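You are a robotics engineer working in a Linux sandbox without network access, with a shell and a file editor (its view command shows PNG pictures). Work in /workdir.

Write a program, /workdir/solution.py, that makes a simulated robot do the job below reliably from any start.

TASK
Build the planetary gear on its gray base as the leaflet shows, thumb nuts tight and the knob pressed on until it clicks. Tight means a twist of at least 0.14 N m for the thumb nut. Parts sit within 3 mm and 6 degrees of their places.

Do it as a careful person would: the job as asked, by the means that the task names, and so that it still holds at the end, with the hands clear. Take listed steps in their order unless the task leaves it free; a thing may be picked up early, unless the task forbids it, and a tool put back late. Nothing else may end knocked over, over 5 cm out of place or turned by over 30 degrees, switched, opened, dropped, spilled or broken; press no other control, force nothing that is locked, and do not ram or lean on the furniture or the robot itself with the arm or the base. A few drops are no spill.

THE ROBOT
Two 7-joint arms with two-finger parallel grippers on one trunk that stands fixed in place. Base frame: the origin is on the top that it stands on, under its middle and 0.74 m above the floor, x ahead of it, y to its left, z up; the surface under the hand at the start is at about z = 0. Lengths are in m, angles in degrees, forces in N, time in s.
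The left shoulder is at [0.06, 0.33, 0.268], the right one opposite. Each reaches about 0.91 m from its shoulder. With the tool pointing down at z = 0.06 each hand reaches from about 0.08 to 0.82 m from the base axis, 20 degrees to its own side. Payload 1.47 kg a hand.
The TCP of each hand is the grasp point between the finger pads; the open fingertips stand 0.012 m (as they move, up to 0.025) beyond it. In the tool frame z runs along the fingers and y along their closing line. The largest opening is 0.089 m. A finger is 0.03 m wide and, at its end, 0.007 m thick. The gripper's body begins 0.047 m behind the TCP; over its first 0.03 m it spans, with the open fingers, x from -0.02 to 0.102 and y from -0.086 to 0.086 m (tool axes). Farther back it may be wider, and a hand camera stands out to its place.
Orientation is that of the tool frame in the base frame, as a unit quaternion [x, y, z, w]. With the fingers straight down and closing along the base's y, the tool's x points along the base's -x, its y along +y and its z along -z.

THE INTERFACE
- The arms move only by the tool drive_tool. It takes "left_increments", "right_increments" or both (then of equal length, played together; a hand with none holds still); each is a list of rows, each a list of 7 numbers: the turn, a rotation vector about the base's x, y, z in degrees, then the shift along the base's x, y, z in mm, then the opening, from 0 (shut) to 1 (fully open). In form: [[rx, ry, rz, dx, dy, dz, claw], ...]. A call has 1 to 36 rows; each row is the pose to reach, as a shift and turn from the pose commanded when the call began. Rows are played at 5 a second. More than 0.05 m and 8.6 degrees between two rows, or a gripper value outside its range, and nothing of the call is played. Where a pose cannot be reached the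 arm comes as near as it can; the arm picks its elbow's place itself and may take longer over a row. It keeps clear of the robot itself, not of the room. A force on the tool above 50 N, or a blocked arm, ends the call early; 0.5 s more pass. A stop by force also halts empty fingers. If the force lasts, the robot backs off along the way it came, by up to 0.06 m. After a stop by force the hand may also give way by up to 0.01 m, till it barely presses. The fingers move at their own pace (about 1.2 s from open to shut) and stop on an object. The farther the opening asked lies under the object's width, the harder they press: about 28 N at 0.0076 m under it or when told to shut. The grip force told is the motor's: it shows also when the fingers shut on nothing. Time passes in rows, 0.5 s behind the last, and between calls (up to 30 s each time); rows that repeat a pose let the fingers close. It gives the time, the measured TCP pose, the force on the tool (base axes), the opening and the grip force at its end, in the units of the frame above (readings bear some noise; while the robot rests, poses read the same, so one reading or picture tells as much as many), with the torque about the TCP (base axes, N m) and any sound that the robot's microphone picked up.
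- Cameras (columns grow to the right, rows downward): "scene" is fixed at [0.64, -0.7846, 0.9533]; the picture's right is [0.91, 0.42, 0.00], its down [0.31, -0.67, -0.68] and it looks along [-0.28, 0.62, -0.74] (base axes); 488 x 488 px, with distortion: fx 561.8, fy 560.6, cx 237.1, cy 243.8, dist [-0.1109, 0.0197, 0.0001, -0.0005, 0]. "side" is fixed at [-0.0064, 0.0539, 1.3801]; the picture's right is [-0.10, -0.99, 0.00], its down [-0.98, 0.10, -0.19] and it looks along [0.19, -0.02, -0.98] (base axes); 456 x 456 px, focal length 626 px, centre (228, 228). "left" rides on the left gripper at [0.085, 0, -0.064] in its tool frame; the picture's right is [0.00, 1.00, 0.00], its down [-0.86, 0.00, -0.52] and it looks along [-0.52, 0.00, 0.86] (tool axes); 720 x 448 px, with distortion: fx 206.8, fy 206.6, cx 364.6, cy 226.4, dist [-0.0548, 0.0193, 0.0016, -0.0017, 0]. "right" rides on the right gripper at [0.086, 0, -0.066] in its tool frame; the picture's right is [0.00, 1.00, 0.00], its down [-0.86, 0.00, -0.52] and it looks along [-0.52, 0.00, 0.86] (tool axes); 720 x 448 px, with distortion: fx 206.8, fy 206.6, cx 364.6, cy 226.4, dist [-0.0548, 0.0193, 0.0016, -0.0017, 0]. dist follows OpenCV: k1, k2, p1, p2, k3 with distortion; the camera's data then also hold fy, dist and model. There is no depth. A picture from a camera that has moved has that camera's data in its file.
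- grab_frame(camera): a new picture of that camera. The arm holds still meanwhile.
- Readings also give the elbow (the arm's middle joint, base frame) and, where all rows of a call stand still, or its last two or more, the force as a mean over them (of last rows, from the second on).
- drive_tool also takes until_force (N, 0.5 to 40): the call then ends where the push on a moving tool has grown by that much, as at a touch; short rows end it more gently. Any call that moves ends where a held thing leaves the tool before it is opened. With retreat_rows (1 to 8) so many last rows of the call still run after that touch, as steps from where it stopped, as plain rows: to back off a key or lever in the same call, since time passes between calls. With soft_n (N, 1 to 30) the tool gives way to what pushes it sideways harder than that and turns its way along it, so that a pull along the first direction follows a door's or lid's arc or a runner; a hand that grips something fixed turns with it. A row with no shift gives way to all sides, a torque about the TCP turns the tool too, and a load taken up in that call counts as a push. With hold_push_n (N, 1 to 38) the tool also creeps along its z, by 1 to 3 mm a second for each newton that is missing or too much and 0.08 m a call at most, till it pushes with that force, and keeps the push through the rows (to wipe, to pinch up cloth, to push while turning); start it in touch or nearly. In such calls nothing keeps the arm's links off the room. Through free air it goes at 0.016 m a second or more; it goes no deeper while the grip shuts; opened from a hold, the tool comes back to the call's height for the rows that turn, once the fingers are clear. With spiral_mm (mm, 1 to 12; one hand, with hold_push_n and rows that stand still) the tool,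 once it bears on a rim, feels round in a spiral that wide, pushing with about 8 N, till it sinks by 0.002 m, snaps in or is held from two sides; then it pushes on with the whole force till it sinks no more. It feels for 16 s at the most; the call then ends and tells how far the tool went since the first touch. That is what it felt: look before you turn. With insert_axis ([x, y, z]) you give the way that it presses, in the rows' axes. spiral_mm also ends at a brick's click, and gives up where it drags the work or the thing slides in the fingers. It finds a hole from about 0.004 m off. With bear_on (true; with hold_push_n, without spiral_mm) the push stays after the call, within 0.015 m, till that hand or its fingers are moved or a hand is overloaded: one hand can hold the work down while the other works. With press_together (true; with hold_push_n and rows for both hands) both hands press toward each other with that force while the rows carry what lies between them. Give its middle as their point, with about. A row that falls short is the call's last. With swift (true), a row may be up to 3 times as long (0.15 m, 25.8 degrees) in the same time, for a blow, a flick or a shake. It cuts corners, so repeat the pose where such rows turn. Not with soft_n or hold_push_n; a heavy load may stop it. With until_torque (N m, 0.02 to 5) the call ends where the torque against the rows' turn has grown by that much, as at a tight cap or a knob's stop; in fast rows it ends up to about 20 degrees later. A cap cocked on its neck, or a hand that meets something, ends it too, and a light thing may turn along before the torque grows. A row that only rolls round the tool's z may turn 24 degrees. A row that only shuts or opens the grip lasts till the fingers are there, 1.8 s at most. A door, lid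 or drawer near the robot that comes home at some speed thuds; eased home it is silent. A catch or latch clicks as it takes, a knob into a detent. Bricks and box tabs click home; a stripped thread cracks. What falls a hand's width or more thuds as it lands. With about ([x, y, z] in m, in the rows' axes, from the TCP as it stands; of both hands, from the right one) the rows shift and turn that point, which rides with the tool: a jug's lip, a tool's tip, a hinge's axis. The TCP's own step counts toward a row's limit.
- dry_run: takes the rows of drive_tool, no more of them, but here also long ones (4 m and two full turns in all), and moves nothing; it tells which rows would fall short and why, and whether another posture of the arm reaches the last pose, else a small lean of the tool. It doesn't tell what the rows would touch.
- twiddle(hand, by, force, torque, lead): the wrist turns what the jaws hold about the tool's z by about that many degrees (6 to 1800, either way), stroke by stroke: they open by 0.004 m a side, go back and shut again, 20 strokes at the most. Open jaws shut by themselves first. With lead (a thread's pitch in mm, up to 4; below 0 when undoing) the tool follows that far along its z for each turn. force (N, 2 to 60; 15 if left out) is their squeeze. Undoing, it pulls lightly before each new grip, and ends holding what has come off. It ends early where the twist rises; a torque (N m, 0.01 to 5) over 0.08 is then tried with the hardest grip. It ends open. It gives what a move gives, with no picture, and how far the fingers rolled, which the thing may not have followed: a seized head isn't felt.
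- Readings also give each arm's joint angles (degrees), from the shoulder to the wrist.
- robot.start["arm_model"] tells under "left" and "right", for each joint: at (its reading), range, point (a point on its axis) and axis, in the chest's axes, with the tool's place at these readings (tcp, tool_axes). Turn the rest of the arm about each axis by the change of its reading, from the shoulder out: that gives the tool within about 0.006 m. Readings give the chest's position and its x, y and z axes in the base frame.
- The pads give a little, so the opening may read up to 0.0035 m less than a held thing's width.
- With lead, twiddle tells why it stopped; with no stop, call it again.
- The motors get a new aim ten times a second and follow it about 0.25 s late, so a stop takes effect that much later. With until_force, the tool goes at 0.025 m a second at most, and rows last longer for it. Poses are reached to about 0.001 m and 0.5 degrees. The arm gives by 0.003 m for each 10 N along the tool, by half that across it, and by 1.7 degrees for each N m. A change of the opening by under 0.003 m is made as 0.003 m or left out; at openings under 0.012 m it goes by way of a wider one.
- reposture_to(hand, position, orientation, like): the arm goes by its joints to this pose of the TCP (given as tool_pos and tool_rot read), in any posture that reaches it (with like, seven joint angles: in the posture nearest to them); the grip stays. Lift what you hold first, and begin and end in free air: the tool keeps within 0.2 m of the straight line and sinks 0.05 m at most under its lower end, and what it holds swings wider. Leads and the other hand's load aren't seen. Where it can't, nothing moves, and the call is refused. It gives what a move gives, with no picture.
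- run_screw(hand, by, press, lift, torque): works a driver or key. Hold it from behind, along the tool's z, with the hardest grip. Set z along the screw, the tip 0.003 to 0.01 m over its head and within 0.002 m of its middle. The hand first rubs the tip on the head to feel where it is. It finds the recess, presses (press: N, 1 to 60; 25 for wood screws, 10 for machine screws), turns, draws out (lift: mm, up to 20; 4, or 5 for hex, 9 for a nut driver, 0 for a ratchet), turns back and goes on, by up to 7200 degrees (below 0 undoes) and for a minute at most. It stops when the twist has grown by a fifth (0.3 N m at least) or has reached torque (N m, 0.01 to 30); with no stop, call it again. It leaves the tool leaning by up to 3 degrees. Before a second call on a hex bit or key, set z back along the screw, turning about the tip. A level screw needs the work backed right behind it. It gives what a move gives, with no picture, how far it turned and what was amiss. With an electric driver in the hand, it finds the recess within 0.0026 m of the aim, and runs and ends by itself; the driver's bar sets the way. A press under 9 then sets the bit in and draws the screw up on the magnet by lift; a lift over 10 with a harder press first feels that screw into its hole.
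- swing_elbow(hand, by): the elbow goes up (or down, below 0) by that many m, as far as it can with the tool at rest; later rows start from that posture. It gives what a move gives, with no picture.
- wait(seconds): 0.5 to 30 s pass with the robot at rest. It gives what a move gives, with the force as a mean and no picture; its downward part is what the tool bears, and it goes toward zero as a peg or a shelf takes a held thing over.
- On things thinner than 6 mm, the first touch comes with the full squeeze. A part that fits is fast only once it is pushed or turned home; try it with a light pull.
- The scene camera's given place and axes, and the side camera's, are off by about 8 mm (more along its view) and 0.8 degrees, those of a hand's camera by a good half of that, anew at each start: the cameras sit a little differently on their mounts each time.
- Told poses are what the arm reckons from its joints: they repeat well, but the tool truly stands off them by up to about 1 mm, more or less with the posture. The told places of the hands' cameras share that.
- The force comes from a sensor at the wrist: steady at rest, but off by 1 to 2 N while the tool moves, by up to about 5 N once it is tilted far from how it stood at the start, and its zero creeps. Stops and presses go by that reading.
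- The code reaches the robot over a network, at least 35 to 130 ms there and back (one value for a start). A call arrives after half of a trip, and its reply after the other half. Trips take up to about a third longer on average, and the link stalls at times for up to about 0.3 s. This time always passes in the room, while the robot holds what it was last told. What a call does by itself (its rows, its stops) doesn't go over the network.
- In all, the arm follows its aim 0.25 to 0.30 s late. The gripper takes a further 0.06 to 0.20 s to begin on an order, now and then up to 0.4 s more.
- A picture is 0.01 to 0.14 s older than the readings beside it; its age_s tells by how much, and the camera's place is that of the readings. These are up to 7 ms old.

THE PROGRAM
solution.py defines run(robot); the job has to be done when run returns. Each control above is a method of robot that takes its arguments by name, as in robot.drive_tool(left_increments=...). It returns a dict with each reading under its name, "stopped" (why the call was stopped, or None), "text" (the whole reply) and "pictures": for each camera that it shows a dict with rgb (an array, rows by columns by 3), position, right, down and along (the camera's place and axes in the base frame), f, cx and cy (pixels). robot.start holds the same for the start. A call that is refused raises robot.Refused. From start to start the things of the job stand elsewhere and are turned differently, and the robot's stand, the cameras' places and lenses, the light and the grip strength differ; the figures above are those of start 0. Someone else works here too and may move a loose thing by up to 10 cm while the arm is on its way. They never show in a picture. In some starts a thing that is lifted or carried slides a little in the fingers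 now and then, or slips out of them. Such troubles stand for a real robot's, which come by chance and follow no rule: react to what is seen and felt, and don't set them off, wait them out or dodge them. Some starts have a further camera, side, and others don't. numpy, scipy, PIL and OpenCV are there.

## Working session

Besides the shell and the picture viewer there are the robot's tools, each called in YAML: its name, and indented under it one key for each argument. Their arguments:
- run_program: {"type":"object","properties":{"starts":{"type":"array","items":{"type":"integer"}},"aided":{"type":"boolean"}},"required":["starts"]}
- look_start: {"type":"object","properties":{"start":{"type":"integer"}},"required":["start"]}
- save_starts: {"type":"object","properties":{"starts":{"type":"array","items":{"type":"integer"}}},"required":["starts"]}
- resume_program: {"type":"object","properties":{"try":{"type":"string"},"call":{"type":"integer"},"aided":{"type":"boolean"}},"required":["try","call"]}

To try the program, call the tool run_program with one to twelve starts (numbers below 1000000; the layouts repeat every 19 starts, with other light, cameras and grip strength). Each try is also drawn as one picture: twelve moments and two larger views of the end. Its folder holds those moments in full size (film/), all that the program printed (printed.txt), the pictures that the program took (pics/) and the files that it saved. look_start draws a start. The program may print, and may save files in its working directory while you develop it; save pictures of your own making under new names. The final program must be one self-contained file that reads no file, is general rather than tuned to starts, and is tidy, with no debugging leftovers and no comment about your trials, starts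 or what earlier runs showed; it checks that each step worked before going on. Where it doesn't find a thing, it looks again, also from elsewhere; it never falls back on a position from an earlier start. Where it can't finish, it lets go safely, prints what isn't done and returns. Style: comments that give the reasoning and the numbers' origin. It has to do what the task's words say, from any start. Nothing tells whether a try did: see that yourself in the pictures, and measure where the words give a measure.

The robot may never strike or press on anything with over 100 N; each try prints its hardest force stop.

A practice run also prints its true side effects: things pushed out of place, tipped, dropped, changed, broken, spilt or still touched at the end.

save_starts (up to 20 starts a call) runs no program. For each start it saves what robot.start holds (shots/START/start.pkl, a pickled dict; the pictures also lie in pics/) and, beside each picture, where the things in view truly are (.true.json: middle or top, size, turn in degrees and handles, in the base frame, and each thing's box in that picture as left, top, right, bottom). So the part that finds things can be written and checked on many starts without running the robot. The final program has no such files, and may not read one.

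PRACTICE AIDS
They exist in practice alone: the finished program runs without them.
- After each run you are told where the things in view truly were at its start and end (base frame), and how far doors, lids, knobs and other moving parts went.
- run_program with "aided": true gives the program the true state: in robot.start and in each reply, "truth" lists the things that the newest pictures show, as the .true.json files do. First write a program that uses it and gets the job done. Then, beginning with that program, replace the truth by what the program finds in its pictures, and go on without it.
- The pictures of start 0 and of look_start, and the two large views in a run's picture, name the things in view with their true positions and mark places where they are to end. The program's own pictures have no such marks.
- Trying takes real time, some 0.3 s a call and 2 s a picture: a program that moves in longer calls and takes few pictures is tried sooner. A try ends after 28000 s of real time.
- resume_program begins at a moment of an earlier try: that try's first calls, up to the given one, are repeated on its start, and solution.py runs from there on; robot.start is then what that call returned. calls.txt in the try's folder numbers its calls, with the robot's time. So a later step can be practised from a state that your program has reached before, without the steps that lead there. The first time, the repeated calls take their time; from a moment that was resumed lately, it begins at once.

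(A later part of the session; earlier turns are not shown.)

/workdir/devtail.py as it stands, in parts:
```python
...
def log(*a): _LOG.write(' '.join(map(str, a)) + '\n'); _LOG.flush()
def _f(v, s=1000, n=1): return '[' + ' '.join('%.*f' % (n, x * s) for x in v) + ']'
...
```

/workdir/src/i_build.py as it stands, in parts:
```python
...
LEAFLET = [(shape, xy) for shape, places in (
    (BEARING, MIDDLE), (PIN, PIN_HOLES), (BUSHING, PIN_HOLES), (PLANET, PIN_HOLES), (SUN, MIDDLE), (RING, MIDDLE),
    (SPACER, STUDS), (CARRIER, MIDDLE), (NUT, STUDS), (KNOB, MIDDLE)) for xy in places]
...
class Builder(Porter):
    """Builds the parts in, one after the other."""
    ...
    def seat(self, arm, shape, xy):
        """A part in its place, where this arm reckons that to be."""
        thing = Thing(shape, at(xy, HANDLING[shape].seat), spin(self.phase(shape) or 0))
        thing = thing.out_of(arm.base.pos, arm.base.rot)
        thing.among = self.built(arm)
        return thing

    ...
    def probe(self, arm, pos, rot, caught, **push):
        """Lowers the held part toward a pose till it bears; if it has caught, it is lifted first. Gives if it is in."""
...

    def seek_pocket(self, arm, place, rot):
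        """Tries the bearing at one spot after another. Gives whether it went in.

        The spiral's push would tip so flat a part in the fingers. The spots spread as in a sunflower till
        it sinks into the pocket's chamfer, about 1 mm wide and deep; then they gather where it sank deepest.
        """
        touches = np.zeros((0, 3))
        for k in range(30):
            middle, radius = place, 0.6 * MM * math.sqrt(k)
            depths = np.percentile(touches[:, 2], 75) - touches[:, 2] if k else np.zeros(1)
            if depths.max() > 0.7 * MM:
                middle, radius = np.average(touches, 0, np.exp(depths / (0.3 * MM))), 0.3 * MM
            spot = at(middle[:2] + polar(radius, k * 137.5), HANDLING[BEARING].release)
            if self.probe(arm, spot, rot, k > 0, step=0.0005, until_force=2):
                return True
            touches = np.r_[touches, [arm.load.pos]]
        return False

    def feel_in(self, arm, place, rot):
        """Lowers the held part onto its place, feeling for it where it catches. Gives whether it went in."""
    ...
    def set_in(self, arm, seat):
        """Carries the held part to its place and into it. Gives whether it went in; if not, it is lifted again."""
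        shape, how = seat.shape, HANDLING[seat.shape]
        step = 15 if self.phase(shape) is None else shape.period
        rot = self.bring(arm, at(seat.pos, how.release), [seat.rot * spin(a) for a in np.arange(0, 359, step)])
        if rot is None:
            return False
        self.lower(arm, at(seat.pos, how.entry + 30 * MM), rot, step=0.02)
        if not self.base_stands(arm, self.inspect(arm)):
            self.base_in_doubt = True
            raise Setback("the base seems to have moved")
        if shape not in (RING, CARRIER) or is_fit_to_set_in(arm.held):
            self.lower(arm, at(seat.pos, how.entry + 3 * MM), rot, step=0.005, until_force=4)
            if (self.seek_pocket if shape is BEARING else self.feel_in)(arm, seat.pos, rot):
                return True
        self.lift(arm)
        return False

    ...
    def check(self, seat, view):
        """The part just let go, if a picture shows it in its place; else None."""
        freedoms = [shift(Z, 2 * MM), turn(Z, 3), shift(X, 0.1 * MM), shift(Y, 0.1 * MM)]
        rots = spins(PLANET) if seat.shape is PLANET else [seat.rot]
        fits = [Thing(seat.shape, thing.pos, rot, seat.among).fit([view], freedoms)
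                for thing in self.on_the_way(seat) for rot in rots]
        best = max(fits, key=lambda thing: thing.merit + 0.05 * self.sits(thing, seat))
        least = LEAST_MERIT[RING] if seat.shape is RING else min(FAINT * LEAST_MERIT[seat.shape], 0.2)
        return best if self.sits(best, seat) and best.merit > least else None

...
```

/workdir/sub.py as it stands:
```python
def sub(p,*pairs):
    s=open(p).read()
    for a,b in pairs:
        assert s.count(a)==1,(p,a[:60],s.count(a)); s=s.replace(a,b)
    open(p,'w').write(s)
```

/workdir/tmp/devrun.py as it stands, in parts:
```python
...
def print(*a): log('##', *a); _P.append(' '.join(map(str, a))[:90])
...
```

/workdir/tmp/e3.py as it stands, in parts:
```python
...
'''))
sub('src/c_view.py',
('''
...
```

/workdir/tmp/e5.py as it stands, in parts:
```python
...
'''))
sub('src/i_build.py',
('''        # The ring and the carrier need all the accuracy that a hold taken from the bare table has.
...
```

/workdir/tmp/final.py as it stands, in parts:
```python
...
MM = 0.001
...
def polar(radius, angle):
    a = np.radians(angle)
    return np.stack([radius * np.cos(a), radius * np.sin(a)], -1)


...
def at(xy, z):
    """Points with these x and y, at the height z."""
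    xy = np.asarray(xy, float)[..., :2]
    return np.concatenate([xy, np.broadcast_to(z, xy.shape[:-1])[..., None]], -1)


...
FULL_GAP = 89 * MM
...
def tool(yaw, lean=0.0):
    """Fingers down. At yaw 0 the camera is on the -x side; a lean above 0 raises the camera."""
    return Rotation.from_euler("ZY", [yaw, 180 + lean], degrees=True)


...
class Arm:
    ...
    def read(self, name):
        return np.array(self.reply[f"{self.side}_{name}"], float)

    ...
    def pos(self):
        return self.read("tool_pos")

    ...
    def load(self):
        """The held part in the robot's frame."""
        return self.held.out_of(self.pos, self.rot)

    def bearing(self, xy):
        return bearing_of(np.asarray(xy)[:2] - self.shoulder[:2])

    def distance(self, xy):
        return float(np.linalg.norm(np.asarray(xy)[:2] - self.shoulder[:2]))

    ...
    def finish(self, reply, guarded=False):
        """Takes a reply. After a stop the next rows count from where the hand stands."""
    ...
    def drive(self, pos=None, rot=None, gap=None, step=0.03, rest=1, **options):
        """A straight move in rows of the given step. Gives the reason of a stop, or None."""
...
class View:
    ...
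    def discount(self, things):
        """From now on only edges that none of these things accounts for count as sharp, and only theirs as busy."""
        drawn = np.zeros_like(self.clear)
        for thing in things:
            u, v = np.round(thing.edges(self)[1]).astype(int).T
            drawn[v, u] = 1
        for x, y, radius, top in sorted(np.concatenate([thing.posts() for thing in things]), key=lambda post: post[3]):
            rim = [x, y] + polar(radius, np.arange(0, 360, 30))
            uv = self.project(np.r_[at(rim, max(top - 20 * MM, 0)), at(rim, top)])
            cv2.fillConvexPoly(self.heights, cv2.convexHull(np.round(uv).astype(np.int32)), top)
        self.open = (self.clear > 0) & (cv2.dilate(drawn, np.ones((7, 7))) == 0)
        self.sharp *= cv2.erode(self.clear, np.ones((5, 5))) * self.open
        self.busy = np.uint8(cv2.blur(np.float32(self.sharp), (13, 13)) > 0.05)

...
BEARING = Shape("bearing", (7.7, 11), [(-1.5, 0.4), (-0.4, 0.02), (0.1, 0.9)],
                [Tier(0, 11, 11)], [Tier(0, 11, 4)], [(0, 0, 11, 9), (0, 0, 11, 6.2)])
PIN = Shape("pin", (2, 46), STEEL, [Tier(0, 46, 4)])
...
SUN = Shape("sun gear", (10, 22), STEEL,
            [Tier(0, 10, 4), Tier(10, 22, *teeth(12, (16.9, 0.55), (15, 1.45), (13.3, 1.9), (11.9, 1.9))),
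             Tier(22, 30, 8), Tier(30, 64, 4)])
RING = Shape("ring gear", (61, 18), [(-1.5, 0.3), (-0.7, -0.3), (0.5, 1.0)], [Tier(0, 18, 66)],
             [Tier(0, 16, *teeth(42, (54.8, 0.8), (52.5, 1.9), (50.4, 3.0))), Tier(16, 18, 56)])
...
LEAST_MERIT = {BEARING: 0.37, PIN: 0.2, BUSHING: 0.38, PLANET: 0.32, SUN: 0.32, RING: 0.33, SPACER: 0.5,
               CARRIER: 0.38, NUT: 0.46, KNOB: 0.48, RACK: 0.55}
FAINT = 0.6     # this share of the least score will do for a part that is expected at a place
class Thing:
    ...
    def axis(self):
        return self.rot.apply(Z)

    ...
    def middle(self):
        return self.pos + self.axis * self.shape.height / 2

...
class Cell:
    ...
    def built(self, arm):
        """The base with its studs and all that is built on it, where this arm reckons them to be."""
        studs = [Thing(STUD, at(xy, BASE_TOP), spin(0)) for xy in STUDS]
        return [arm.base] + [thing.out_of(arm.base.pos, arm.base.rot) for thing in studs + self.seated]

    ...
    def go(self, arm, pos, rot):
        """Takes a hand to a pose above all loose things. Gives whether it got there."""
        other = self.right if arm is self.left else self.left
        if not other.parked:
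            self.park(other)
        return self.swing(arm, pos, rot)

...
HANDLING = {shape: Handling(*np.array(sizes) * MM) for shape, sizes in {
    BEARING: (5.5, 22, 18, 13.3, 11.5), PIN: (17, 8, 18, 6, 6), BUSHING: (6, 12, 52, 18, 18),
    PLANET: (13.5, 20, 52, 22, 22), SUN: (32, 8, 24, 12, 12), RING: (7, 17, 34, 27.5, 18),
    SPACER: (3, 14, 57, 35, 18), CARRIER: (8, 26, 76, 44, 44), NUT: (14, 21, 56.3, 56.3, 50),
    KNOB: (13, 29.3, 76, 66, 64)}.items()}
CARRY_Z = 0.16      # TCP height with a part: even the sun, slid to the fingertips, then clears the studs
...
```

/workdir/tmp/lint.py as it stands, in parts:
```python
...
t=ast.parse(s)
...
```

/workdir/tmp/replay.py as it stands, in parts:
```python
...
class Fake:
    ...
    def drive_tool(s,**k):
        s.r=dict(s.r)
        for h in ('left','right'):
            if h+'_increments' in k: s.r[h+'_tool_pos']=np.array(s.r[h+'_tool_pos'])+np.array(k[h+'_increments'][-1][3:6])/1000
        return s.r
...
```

```bash
cd /workdir; cat > tmp/t66.py <<'E'
import glob,re,collections
res=collections.defaultdict(list)
for D in sorted(glob.glob('/workdir/runs/0[345]*')):
    try: L=open(D+'/log.txt').read().split('\n')
    except: continue
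    for i,l in enumerate(L):
        m=re.match(r'#F (pin|sun)',l)
        if not m: continue
        prev=[x for x in L[:i] if x.startswith('#')][-1]
        p=re.match(r'#S (pin|sun).*?tilt (\d+) m',prev)
        if not p or not 60<int(p[2])<130: continue
        j=next((k for k in range(i+1,len(L)) if L[k].startswith(('#F','#S','#C','##'))),len(L)-1)
        seg=L[i:j+1]; H=[x for x in seg if x.startswith('#H')]
        if not H: continue
        sp=[int(x.split()[3])-int(y.split()[3]) for x,y in zip([z for z in seg if re.match(r'\s*\d+ (driv|repo)',z)][1:],[z for z in seg if re.match(r'\s*\d+ (driv|repo)',z)]) if 'spiral' in x]
        print(D[-13:],m[1],'H',len(H),'first',H[0].split('TRUE')[-1][:18],'spirals',sp,'|',L[j][:70])
E
python3 tmp/t66.py; grep -h '^#C' runs/0[45]*/log.txt | grep ' ok' | awk '{for(i=1;i<=NF;i++) if($i ~ /^m[0-9]/) print $2, substr($i,2)}' | sort -k1,1 -k2,2n | awk '{n[$1]++; if(n[$1]<=6) s[$1]=s[$1]" "$2} END{for(k in n) print k,n[k],s[k]}'
```

```text
s/037_start97 sun H 4 first  [-2.1 0.7 0.5] ya spirals [17, 17] | #C sun  pic 144 [0.0 -0.0 0.2] m0.20 [-0.0 -0.0 3.2] m0.21 ok yaw -1 T
s/038_start90 sun H 1 first  [-0.0 0.8 -0.4] y spirals [] | #C sun  pic 180 [-0.2 0.0 -0.5] m0.34 [-0.2 0.0 -0.5] m0.34 ok yaw 4 T
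/043_start112 pin H 1 first #H pin pic 42 took spirals [] | #C pin pic 43 [-0.0 -0.2 -0.7] m0.22 ok 
s/045_start70 pin H 1 first  [-0.9 -0.7 -2.2]  spirals [] | #C pin pic 87 [0.0 -0.0 0.0] m0.53 ok TRUE [-0.2 0.6 0.0] yaw 0 tilt 0
/054_start116 pin H 1 first  [-0.4 0.2 -0.8] y spirals [] | #C pin pic 64 [-0.1 0.0 -0.3] m0.70 ok TRUE [-0.4 1.2 0.0] yaw 0 tilt 
/054_start119 pin H 2 first  [-0.9 -0.4 -0.6]  spirals [7] | #C pin pic 80 [0.0 -0.1 -1.0] m0.41 ok TRUE [-1.3 -0.8 0.0] yaw 0 tilt
/054_start119 pin H 1 first  [0.5 0.2 -1.7] ya spirals [] | #C pin pic 125 [-0.0 -0.0 -0.3] m0.39 ok TRUE [-1.4 -0.4 0.0] yaw 0 ti
/054_start128 sun H 2 first  [-0.9 0.4 -1.3] y spirals [] | #C sun  pic 126 [-0.0 0.2 -0.2] m0.43 ok TRUE [-1.3 0.5 0.0] yaw -1 ti
/055_start100 pin H 1 first  [-0.0 -0.1 -1.3]  spirals [] | #C pin pic 68 [0.1 -0.0 0.0] m0.69 ok TRUE [-1.3 0.2 0.0] yaw 0 tilt 0
/055_start101 pin H 1 first  [-0.3 -0.0 0.9] y spirals [] | #C pin pic 47 [-0.1 -0.1 -0.3] m0.29 ok TRUE [0.2 0.6 0.0] yaw 0 tilt 
/055_start103 pin H 1 first  [-0.1 0.0 0.3] ya spirals [] | #C pin pic 57 [0.0 0.0 0.0] m0.43 ok TRUE [0.1 1.0 0.0] yaw 0 tilt 180
/055_start103 pin H 1 first  [-0.0 0.4 1.0] ya spirals [] | #C pin pic 85 [-0.1 -0.0 -0.2] m0.59 ok TRUE [-0.2 1.6 0.0] yaw 0 tilt
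/055_start105 pin H 7 first  [-0.3 0.3 0.2] ya spirals [18, 17, 17] | #F pin pin[420 340]0 pin[376 -63]0 pin[368 -24]0
/055_start105 pin H 1 first  [0.4 -0.5 -0.6] y spirals [] | #C pin pic 65 [0.0 -0.1 -0.7] m0.16 ok TRUE [2.1 -0.6 0.0] yaw 0 tilt 
/055_start110 pin H 1 first  [0.0 -1.5 -0.4] y spirals [] | #C pin pic 61 [0.0 0.1 -0.3] m0.40 ok TRUE [0.3 -1.5 0.0] yaw 0 tilt 0
/055_start110 pin H 1 first  [-0.1 -1.0 -1.8]  spirals [] | #C pin pic 92 [0.0 0.0 -0.2] m0.55 ok TRUE [-0.3 -0.9 0.0] yaw 0 tilt 
/055_start115 pin H 2 first  [0.1 0.1 0.1] yaw spirals [19] | #C pin pic 76 [0.1 -0.0 -0.4] m0.24 ok TRUE [0.7 0.9 0.0] yaw 0 tilt 1
/056_start101 pin H 1 first  [-0.6 -0.1 1.8] y spirals [] | #C pin pic 72 [-0.1 -0.1 -0.5] m0.31 ok TRUE [-0.3 0.5 0.0] yaw 0 tilt
/056_start102 pin H 1 first  [-0.0 -0.5 -2.2]  spirals [] | ## The pin: the base seems to have moved.
/056_start104 pin H 1 first  [-1.6 1.7 0.6] ya spirals [] | ## The pin: the base seems to have moved.
/056_start106 pin H 1 first  [0.2 -0.2 1.4] ya spirals [] | #C pin pic 79 [0.0 0.0 0.3] m0.44 ok TRUE [0.3 1.2 0.0] yaw 0 tilt 0
/056_start107 pin H 4 first  [0.0 -0.0 -0.5] y spirals [18, 17] | #C pin pic 57 [0.0 0.0 3.4] m0.13 ok TRUE [16.0 -10.1 -7.0] yaw 0 tilt
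/056_start107 pin H 1 first  [-0.3 0.3 2.2] ya spirals [] | #C pin pic 70 [-0.1 -0.0 -0.7] m0.40 ok TRUE [0.2 -0.5 0.0] yaw 0 tilt
/056_start107 pin H 6 first  [-0.1 1.6 0.3] ya spirals [18, 17, 17] | #C pin pic 84 NOT TRUE [2.6 -14.7 -7.0] yaw 0 tilt 90
/056_start108 pin H 1 first  [-0.3 -0.5 0.5] y spirals [] | #C pin pic 64 [-0.1 -0.2 -0.5] m0.36 ok TRUE [1.3 -0.2 0.0] yaw 0 tilt
/056_start108 pin H 1 first  [0.1 -0.8 -0.1] y spirals [] | #C pin pic 87 [0.0 -0.0 0.1] m0.60 ok TRUE [0.7 0.5 0.0] yaw 0 tilt 18
spac 71  0.21 0.25 0.25 0.26 0.26 0.27
ring 23  0.43 0.46 0.47 0.48 0.48 0.50
bush 92  0.38 0.39 0.42 0.42 0.43 0.43
pin 130  0.13 0.16 0.21 0.22 0.22 0.24
carr 24  0.39 0.39 0.40 0.42 0.42 0.42
thum 72  0.46 0.47 0.48 0.50 0.50 0.51
sun 27  0.20 0.29 0.32 0.33 0.33 0.33
knob 24  0.32 0.35 0.35 0.41 0.47 0.48
bear 50  0.41 0.41 0.51 0.54 0.56 0.57
plan 100  0.22 0.26 0.34 0.34 0.34 0.35
```

```bash
cd /workdir; python3 - <<'E'
from sub import sub
sub('src/c_view.py',
('''        for x, y, radius, top in sorted(np.concatenate([thing.posts() for thing in things]), key=lambda post: post[3]):
''','''        for x, y, radius, top in sorted((post for thing in things for post in thing.posts()), key=lambda post: post[3]):
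'''))
sub('src/i_build.py',
('''    def seek_pocket(self, arm, place, rot):
        """Tries the bearing at one spot after another. Gives whether it went in.

        The spiral's push would tip so flat a part in the fingers. The spots spread as in a sunflower till
        it sinks into the pocket's chamfer, about 1 mm wide and deep; then they gather where it sank deepest.
        """
        touches = np.zeros((0, 3))
''','''    def peck_in(self, arm, place, rot):
        """Tries the held part lightly at one spot after another. Gives whether it went in.

        The spots spread as in a sunflower till the part sinks into the hole's chamfer, about 1 mm wide
        and deep; then they gather where it sank deepest.
        """
        how, touches = HANDLING[arm.held.shape], np.zeros((0, 3))
'''),
('''            spot = at(middle[:2] + polar(radius, k * 137.5), HANDLING[BEARING].release)
            if self.probe(arm, spot, rot, k > 0, step=0.0005, until_force=2):
                return True
''','''            spot = at(middle[:2] + polar(radius, k * 137.5), how.release)
            if self.probe(arm, spot, rot, k > 0, step=0.0005, until_force=2):
                return True
            if arm.load.pos[2] < how.entry - 4.5 * MM:     # well into the hole, it is only rubbing
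                return self.feel_in(arm, arm.load.pos, rot)
'''),
('''            if (self.seek_pocket if shape is BEARING else self.feel_in)(arm, seat.pos, rot):
''','''            # The spiral's push would tip the flat bearing, and a part that a leaning hand holds by the pads' corners.
            delicate = shape is BEARING or arm.held.axis[2] > -0.95
            if (self.peck_in if delicate else self.feel_in)(arm, seat.pos, rot):
'''),
('''        least = LEAST_MERIT[RING] if seat.shape is RING else min(FAINT * LEAST_MERIT[seat.shape], 0.2)
''','''        least = {RING: LEAST_MERIT[RING], PIN: 0.25}.get(seat.shape, 0.2)     # their empty seats look most like them
'''))
E
cat src/*.py > tmp/final.py; sh py.sh tmp/lint.py
cat > tmp/lean.py <<'E'
# ---- harness: pins and the sun are laid down once on free table; their first aim is off by about 1.3 mm ----
_bring = Builder.bring
_S = {'rng': None, 'done': set()}
def _br(self, arm, pos, rots):
    if _S['rng'] is None: _S['rng'] = np.random.default_rng(int(abs(self.left.mount[0]) * 1e8))
    rng = _S['rng']; step = len(self.seated)
    to_seat = np.linalg.norm(pos[:2] - self.base) < 0.06
    if not to_seat or step in _S['done'] or arm.held.shape not in (PIN, SUN): return _bring(self, arm, pos, rots)
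    _S['done'].add(step)
    posts = np.concatenate([t.posts() for t in self.things + self.built(arm)])
    places = [np.array([x, y]) for x in np.arange(.25, .42, .02) for y in np.arange(max(-.1, self.base[1] - .3), self.base[1] + .25, .02) if .32 < self.left.distance((x, y)) < .52]
    spot = max(places, key=lambda p: (np.linalg.norm(posts[:, :2] - p, axis=1) - posts[:, 2]).min())
    rot = tool(arm.bearing(spot) + 180, 25)
    if not self.go(arm, at(spot, CARRY_Z), rot): return _bring(self, arm, pos, rots)
    arm.drive(at(spot, 0.065), step=0.01, until_force=5)
    log('#D', arm.held.shape.name, _f(arm.pos))
    g = (arm.gap + 0.02) / FULL_GAP
    rows = [[0, 0, 0, 0, 0, 0, g]] * 3 + [[0, 0, 0, 0, 0, 30., g], [0, 0, 0, 0, 0, 60., g]] + [[0, 0, 0, 0, 0, 60., 0.]] * 4
    r = self.robot.drive_tool(**{arm.side + '_increments': rows}); arm.aim = arm.aim + Z * .06
    arm.finish(r, True); arm.drive(gap=0.0)
    return _bring(self, arm, pos, rots)
Builder.bring = _br
_peck = Builder.peck_in
def _pk(self, arm, place, rot):
    if arm.held.shape is BEARING: return _peck(self, arm, place, rot)
    off = at(polar(1.3 * MM, _S['rng'].uniform(0, 360)), 0.0); n = self.robot.pics
    r = _peck(self, arm, place + off, rot); log('#D peck', _f(off), r, self.robot.pics - n); return r
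Builder.peck_in = _pk
del LEAFLET[11:]
E
sh mk.sh tmp/devrun.py tmp/lean.py
```

```text
few blanks at 510 ass Tier:
few blanks at 847 def shift(direction, size):
undefined []
unused ['_']
unused attrs set()
2008 lines
```

run_program:
  starts: [102,107,109,111]
  aided: true

```text
start 102: the program ran to its end; ended at 837 s after 468 calls; force stops 0; side effects: none; picture: runs/057_start102/film.png
truly, at the start (base frame, m): ball bearing middle [0.58, -0.167, 0.006], turned -31.0 degrees; planet pin middle [0.452, 0.034, 0.029], turned -110.0 degrees; flanged bushing middle [0.14, 0.182, 0.01], turned -12.0 degrees; planet gear middle [0.159, 0.096, 0.01], turned 145.0 degrees; tall spacer middle [0.139, -0.016, 0.013], turned -69.0 degrees; planet pin middle [0.438, -0.004, 0.029], turned -110.0 degrees; flanged bushing middle [0.484, 0.314, 0.01], turned -107.0 degrees; planet gear middle [0.25, -0.05, 0.01], turned 120.0 degrees; tall spacer middle [0.413, -0.233, 0.013], turned 175.0 degrees; planet pin middle [0.424, -0.041, 0.029], turned -110.0 degrees; flanged bushing middle [0.509, 0.114, 0.01], turned -43.0 degrees; planet gear middle [0.247, 0.038, 0.01], turned -48.0 degrees; tall spacer middle [0.431, -0.183, 0.013], turned -176.0 degrees; sun gear middle [0.287, -0.167, 0.032], turned -80.0 degrees; ring gear middle [0.238, 0.384, 0.009], turned -13.0 degrees; carrier plate middle [0.484, 0.415, 0.009], turned 31.0 degrees
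truly, at the end (base frame, m): ball bearing middle [0.315, 0.18, 0.017], turned 103.0 degrees; planet pin middle [0.298, 0.151, 0.029], turned -100.0 degrees; flanged bushing middle [0.349, 0.18, 0.028], turned -15.0 degrees; planet gear middle [0.298, 0.151, 0.032], turned -171.0 degrees; tall spacer middle [0.139, -0.016, 0.013], turned -69.0 degrees; planet pin middle [0.298, 0.21, 0.029], turned -120.0 degrees; flanged bushing middle [0.298, 0.21, 0.028], turned -102.0 degrees; planet gear middle [0.297, 0.21, 0.032], turned 165.0 degrees; tall spacer middle [0.413, -0.233, 0.013], turned 175.0 degrees; planet pin middle [0.349, 0.18, 0.029], turned -41.0 degrees; flanged bushing middle [0.298, 0.151, 0.028], turned -28.0 degrees; planet gear middle [0.349, 0.18, 0.032], turned -55.0 degrees; tall spacer middle [0.431, -0.183, 0.013], turned -176.0 degrees; sun gear middle [0.315, 0.18, 0.044], turned -114.0 degrees; ring gear middle [0.238, 0.384, 0.009], turned -13.0 degrees; carrier plate middle [0.484, 0.415, 0.009], turned 31.0 degrees
The bearing: it is no longer where it was seen.
The pin: it slipped out of the fingers.
The pin: it slipped out of the fingers.
The pin: it slipped out of the fingers.
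The sun gear: it slipped out of the fingers.
The planetary gear is built.

start 107: the program ran to its end; ended at 948 s after 559 calls; force stops 0; side effects: none; picture: runs/057_start107/film.png
truly, at the start (base frame, m): ball bearing middle [0.216, -0.044, 0.006], turned -77.0 degrees; planet pin middle [0.379, 0.032, 0.029], turned -94.0 degrees; flanged bushing middle [0.46, 0.208, 0.01], turned 2.0 degrees; planet gear middle [0.475, -0.082, 0.01], turned 57.0 degrees; tall spacer middle [0.244, -0.218, 0.013], turned -75.0 degrees; planet pin middle [0.376, -0.008, 0.029], turned -94.0 degrees; flanged bushing middle [0.443, 0.078, 0.01], turned 26.0 degrees; planet gear middle [0.155, 0.188, 0.01], turned -137.0 degrees; tall spacer middle [0.443, 0.25, 0.013], turned -165.0 degrees; planet pin middle [0.373, -0.048, 0.029], turned -94.0 degrees; flanged bushing middle [0.201, 0.033, 0.01], turned 56.0 degrees; planet gear middle [0.41, -0.225, 0.01], turned 129.0 degrees; tall spacer middle [0.268, 0.051, 0.013], turned -17.0 degrees; sun gear middle [0.3, -0.123, 0.032], turned 111.0 degrees; ring gear middle [0.305, 0.447, 0.009], turned 178.0 degrees; carrier plate middle [0.469, 0.427, 0.009], turned 84.0 degrees
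truly, at the end (base frame, m): ball bearing middle [0.315, 0.18, 0.017], turned 34.0 degrees; planet pin middle [0.298, 0.151, 0.029], turned 131.0 degrees; flanged bushing middle [0.348, 0.18, 0.028], turned -43.0 degrees; planet gear middle [0.298, 0.151, 0.032], turned 72.0 degrees; tall spacer middle [0.244, -0.218, 0.013], turned -75.0 degrees; flanged bushing middle [0.298, 0.151, 0.028], turned 10.0 degrees; planet gear middle [0.298, 0.21, 0.032], turned -96.0 degrees; tall spacer middle [0.443, 0.25, 0.013], turned -165.0 degrees; planet pin middle [0.349, 0.18, 0.029], turned -65.0 degrees; flanged bushing middle [0.298, 0.21, 0.028], turned 111.0 degrees; planet gear middle [0.348, 0.181, 0.032], turned 120.0 degrees; tall spacer middle [0.268, 0.051, 0.013], turned -17.0 degrees; sun gear middle [0.315, 0.18, 0.044], turned 30.0 degrees; ring gear middle [0.305, 0.447, 0.009], turned 178.0 degrees; carrier plate middle [0.469, 0.427, 0.009], turned 84.0 degrees; thumb nut middle [0.327, 0.332, 0.011], turned 98.0 degrees
The pin: it slipped out of the fingers.
The pin: it slipped out of the fingers.
The bushing: it is no longer where it was seen.
The sun gear: it slipped out of the fingers.
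The sun gear: it slipped out of the fingers.
The planetary gear is built.

start 109: the program ran to its end; ended at 1062 s after 620 calls; force stops 0; side effects: none; picture: runs/057_start109/film.png
truly, at the start (base frame, m): ball bearing middle [0.397, -0.173, 0.006], turned -159.0 degrees; planet pin middle [0.398, 0.012, 0.029], turned -73.0 degrees; flanged bushing middle [0.3, -0.103, 0.01], turned -180.0 degrees; planet gear middle [0.137, 0.191, 0.01], turned -114.0 degrees; tall spacer middle [0.313, 0.016, 0.013], turned 130.0 degrees; planet pin middle [0.41, -0.026, 0.029], turned -73.0 degrees; flanged bushing middle [0.235, -0.206, 0.01], turned 81.0 degrees; planet gear middle [0.315, -0.161, 0.01], turned 109.0 degrees; tall spacer middle [0.199, 0.122, 0.013], turned 59.0 degrees; planet pin middle [0.421, -0.064, 0.029], turned -73.0 degrees; flanged bushing middle [0.49, -0.023, 0.01], turned 91.0 degrees; planet gear middle [0.12, -0.093, 0.01], turned 141.0 degrees; tall spacer middle [0.259, 0.006, 0.013], turned 149.0 degrees; sun gear middle [0.245, -0.139, 0.032], turned 85.0 degrees; ring gear middle [0.287, 0.457, 0.009], turned 151.0 degrees; carrier plate middle [0.454, 0.367, 0.009], turned 174.0 degrees
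truly, at the end (base frame, m): ball bearing middle [0.315, 0.18, 0.017], turned -105.0 degrees; planet pin middle [0.298, 0.151, 0.029], turned -159.0 degrees; flanged bushing middle [0.298, 0.151, 0.028], turned -122.0 degrees; planet gear middle [0.348, 0.18, 0.032], turned -140.0 degrees; tall spacer middle [0.313, 0.016, 0.013], turned 130.0 degrees; planet pin middle [0.298, 0.209, 0.029], turned 61.0 degrees; flanged bushing middle [0.348, 0.18, 0.028], turned 98.0 degrees; planet gear middle [0.297, 0.209, 0.032], turned 173.0 degrees; tall spacer middle [0.199, 0.122, 0.013], turned 59.0 degrees; planet pin middle [0.348, 0.18, 0.029], turned -27.0 degrees; flanged bushing middle [0.298, 0.209, 0.028], turned 136.0 degrees; planet gear middle [0.297, 0.15, 0.032], turned -165.0 degrees; tall spacer middle [0.259, 0.006, 0.013], turned 149.0 degrees; sun gear middle [0.315, 0.18, 0.044], turned 113.0 degrees; ring gear middle [0.287, 0.457, 0.009], turned 151.0 degrees; carrier plate middle [0.454, 0.367, 0.009], turned 174.0 degrees
The pin: it slipped out of the fingers.
The pin: it slipped out of the fingers.
The pin: it slipped out of the fingers.
The planet gear: it is no longer where it was seen.
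The sun gear: it slipped out of the fingers.
The planetary gear is built.

start 111: the program ran to its end; ended at 1031 s after 552 calls; force stops 0; side effects: none; picture: runs/057_start111/film.png
truly, at the start (base frame, m): ball bearing middle [0.218, -0.268, 0.006], turned -106.0 degrees; planet pin middle [0.35, -0.049, 0.029], turned -103.0 degrees; flanged bushing middle [0.407, -0.193, 0.01], turned -170.0 degrees; planet gear middle [0.185, -0.128, 0.01], turned -151.0 degrees; tall spacer middle [0.326, -0.259, 0.013], turned 46.0 degrees; planet pin middle [0.341, -0.088, 0.029], turned -103.0 degrees; flanged bushing middle [0.534, -0.048, 0.01], turned -41.0 degrees; planet gear middle [0.45, 0.23, 0.01], turned 87.0 degrees; tall spacer middle [0.172, -0.227, 0.013], turned 110.0 degrees; planet pin middle [0.332, -0.127, 0.029], turned -103.0 degrees; flanged bushing middle [0.14, 0.091, 0.01], turned -106.0 degrees; planet gear middle [0.252, -0.142, 0.01], turned -93.0 degrees; tall spacer middle [0.414, -0.313, 0.013], turned -117.0 degrees; sun gear middle [0.457, -0.199, 0.032], turned -172.0 degrees; ring gear middle [0.325, 0.353, 0.009], turned -111.0 degrees; carrier plate middle [0.494, 0.359, 0.009], turned 7.0 degrees
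truly, at the end (base frame, m): ball bearing middle [0.315, 0.13, 0.017], turned -105.0 degrees; planet pin middle [0.298, 0.101, 0.029], turned -102.0 degrees; planet gear middle [0.298, 0.159, 0.032], turned -74.0 degrees; tall spacer middle [0.326, -0.259, 0.013], turned 46.0 degrees; planet pin middle [0.298, 0.159, 0.029], turned -175.0 degrees; flanged bushing middle [0.299, 0.159, 0.028], turned 115.0 degrees; planet gear middle [0.298, 0.101, 0.032], turned 45.0 degrees; tall spacer middle [0.172, -0.227, 0.013], turned 110.0 degrees; planet pin middle [0.349, 0.13, 0.029], turned -74.0 degrees; planet gear middle [0.349, 0.131, 0.032], turned -72.0 degrees; tall spacer middle [0.414, -0.313, 0.013], turned -117.0 degrees; sun gear middle [0.315, 0.13, 0.044], turned -147.0 degrees; ring gear middle [0.325, 0.353, 0.009], turned -111.0 degrees; carrier plate middle [0.494, 0.359, 0.009], turned 7.0 degrees; thumb nut middle [0.192, 0.069, 0.011], turned 68.0 degrees; thumb nut middle [0.41, 0.0, 0.011], turned -21.0 degrees
The pin: it slipped out of the fingers.
The pin: it slipped out of the fingers.
The pin: it slipped out of the fingers.
The sun gear: it slipped out of the fingers.
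The sun gear: it doesn't seem to sit in its place.
The planetary gear is built.
```

```bash
cd /workdir; for s in 102 107 109 111; do echo == $s; grep -E '^#(D|S|C (pin|sun))' runs/057_start$s/log.txt | grep -vE '^#D (pin|sun)' | sed -E 's/ pic [0-9]+ at \[[^]]*\]//; s/ views/v/' | cut -c1-100; done
```

```text
== 102
#S bear 4v 1s [633.1 -237.3 5.5] tilt 0 m0.82 TRUE [-0.1 -0.7 0.5] yaw 0 tilt 0
#S pin 4v 4s [319.1 13.1 4.0] tilt 90 m0.60 TRUE [-1.1 -1.1 -0.0] yaw 0 tilt 90
#D peck [1.3 0.0 0.0] True 4
#C pin pic 56 [-0.0 0.0 -0.5] m0.40 ok TRUE [-0.7 -0.9 0.0] yaw 0 tilt 0
#S pin 4v 5s [320.6 11.3 4.0] tilt 90 m0.56 TRUE [-0.6 -0.3 0.0] yaw 0 tilt 90
#C pin pic 68 [0.0 -0.0 -0.4] m0.42 ok TRUE [-1.3 -1.1 0.0] yaw 0 tilt 180
#S pin 4v 4s [344.9 37.3 4.0] tilt 90 m0.55 TRUE [-1.9 -0.3 0.0] yaw 0 tilt 90
#D peck [0.6 -1.2 0.0] True 0
#C pin pic 77 [0.0 -0.1 -0.4] m0.50 ok TRUE [-0.1 -0.7 0.0] yaw 0 tilt 180
#S sun  4v 5s [252.5 -94.2 27.7] tilt 38 m0.34 TRUE [-2.5 -0.8 -0.7] yaw -14 tilt 38
#C sun  pic 115 [-0.1 0.0 -0.8] m0.49 ok TRUE [0.0 -0.9 -0.0] yaw -0 tilt 0
== 107
#S bear 4v 1s [170.3 -66.7 5.5] tilt 0 m0.73 TRUE [0.7 -1.3 0.5] yaw 0 tilt 180
#S pin 4v 4s [241.4 -25.1 4.0] tilt 90 m0.66 TRUE [1.6 -0.9 -0.0] yaw 0 tilt 90
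#D peck [1.1 -0.7 0.0] True 4
#C pin pic 61 NOT TRUE [0.7 -0.3 0.0] yaw 0 tilt 0
#S pin 4v 5s [349.4 181.3 28.5] tilt 2 m0.47 TRUE [-0.4 -1.3 0.5] yaw 0 tilt 0
#S pin 4v 4s [239.2 -27.4 4.0] tilt 90 m0.62 TRUE [1.8 -1.6 -0.0] yaw 0 tilt 90
#D peck [-1.1 -0.7 0.0] True 0
#C pin pic 74 [-0.0 -0.0 -0.6] m0.44 ok TRUE [0.4 -0.4 0.0] yaw 0 tilt 0
#S pin 4v 5s [244.8 -24.6 4.0] tilt 90 m0.67 TRUE [1.2 -0.4 -0.0] yaw 0 tilt 90
#D peck [-1.1 0.6 0.0] True 2
#C pin pic 85 [-0.0 0.1 -0.7] m0.49 ok TRUE [0.3 0.1 0.0] yaw 0 tilt 0
#S bush 4v 2s [424.1 143.4 10.0] tilt 0 m0.62 TRUE [0.9 -1.4 0.0] yaw 0 tilt 0
#S sun  4v 4s [301.6 -121.8 32.0] tilt 0 m0.45 TRUE [0.4 -1.2 0.0] yaw 0 tilt 0
#S sun  4v 4s [243.5 -52.5 27.8] tilt 38 m0.08 TRUE [8.5 -4.5 -0.8] yaw -6 tilt 38
#S sun  4v 6s [250.9 -56.8 27.7] tilt 38 m0.42 TRUE [1.1 -0.2 -0.7] yaw -8 tilt 38
#C sun  pic 150 [-0.1 0.1 -0.5] m0.43 ok TRUE [0.5 -0.2 0.0] yaw -0 tilt 0
== 109
#S pin 4v 4s [238.4 -46.0 4.0] tilt 90 m0.61 TRUE [1.6 1.0 -0.0] yaw 0 tilt 90
#D peck [1.1 -0.7 0.0] True 4
#C pin pic 60 [-0.0 -0.0 3.4] m0.46 ok TRUE [0.4 0.6 0.0] yaw 0 tilt 0
#S pin 4v 4s [239.5 -47.5 4.0] tilt 90 m0.54 TRUE [1.5 1.5 -0.0] yaw 0 tilt 90
#S pin 4v 5s [200.2 2.0 4.0] tilt 90 m0.73 TRUE [0.8 1.0 0.0] yaw 0 tilt 90
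#D peck [-0.2 1.3 0.0] True 5
#C pin pic 79 [0.1 -0.0 -0.7] m0.37 ok TRUE [1.3 0.6 0.0] yaw 0 tilt 0
#S pin 4v 4s [240.6 -48.0 4.0] tilt 90 m0.56 TRUE [1.4 1.0 -0.0] yaw 0 tilt 90
#D peck [0.7 -1.1 0.0] True 1
#C pin pic 89 [-0.1 0.1 0.3] m0.42 ok TRUE [-0.1 1.0 0.0] yaw 0 tilt 0
#S plan 4v 4s [368.1 -175.0 10.0] tilt 0 m0.68 TRUE [0.9 1.0 -0.0] yaw -0 tilt 0
#S sun  4v 6s [275.7 -63.6 13.2] tilt 107 m0.41 TRUE [1.3 0.6 -0.2] yaw -1 tilt 106
#S sun  4v 4s [242.0 -136.0 27.7] tilt 38 m0.23 TRUE [-3.0 -4.0 -0.7] yaw -10 tilt 39
#S sun  4v 10s [253.9 -113.4 27.7] tilt 38 m0.13 TRUE [-14.9 -26.6 -0.7] yaw -0 tilt 39
#S sun  4v 4s [238.6 -139.5 27.7] tilt 38 m0.45 TRUE [0.4 -0.5 -0.7] yaw -7 tilt 39
#C sun  pic 158 [-0.0 -0.0 -1.0] m0.33 ok TRUE [1.3 0.8 0.0] yaw -3 tilt 0
== 111
#S pin 4v 4s [243.9 -24.0 4.0] tilt 90 m0.64 TRUE [-0.9 -0.0 -0.0] yaw 0 tilt 90
#D peck [0.2 -1.3 0.0] True 0
#C pin pic 58 [0.0 -0.1 -1.0] m0.28 ok TRUE [0.0 -0.5 0.0] yaw 0 tilt 0
#S pin 4v 4s [245.4 -30.5 4.0] tilt 90 m0.65 TRUE [-1.4 0.5 0.0] yaw 0 tilt 90
#D peck [0.2 1.3 0.0] True 2
#C pin pic 69 [-0.0 -0.0 0.1] m0.45 ok TRUE [-0.3 -0.7 0.0] yaw 0 tilt 180
#S pin 4v 5s [243.7 -22.2 4.0] tilt 90 m0.59 TRUE [-0.7 -0.8 -0.0] yaw 0 tilt 90
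#D peck [-1.3 0.2 0.0] True 3
#C pin pic 81 [-0.0 0.1 -0.4] m0.62 ok TRUE [-0.4 -0.2 0.0] yaw 0 tilt 180
#S sun  4v 23s [228.6 -7.1 13.3] tilt 107 m0.38 TRUE [-1.6 -0.9 -0.3] yaw 0 tilt 106
#S sun  4v 17s [201.6 -28.7 13.2] tilt 107 m0.40 TRUE [-1.6 -0.3 -1.2] yaw -2 tilt 106
#D peck [-0.6 -1.2 0.0] True 2
#C sun  pic 139 NOT TRUE [-1.2 -0.7 0.0] yaw 3 tilt 0
#S sun  4v 5s [316.6 130.3 42.8] tilt 0 m0.43 TRUE [-1.6 -0.3 1.2] yaw -0 tilt 0
```

```bash
cd /workdir; cat src/*.py > solution.py; python3 -m py_compile solution.py; cp -r src tmp/src_v10; md5sum solution.py
```

```text
1151ffbcee878a279d1843142bb363f1  solution.py
```

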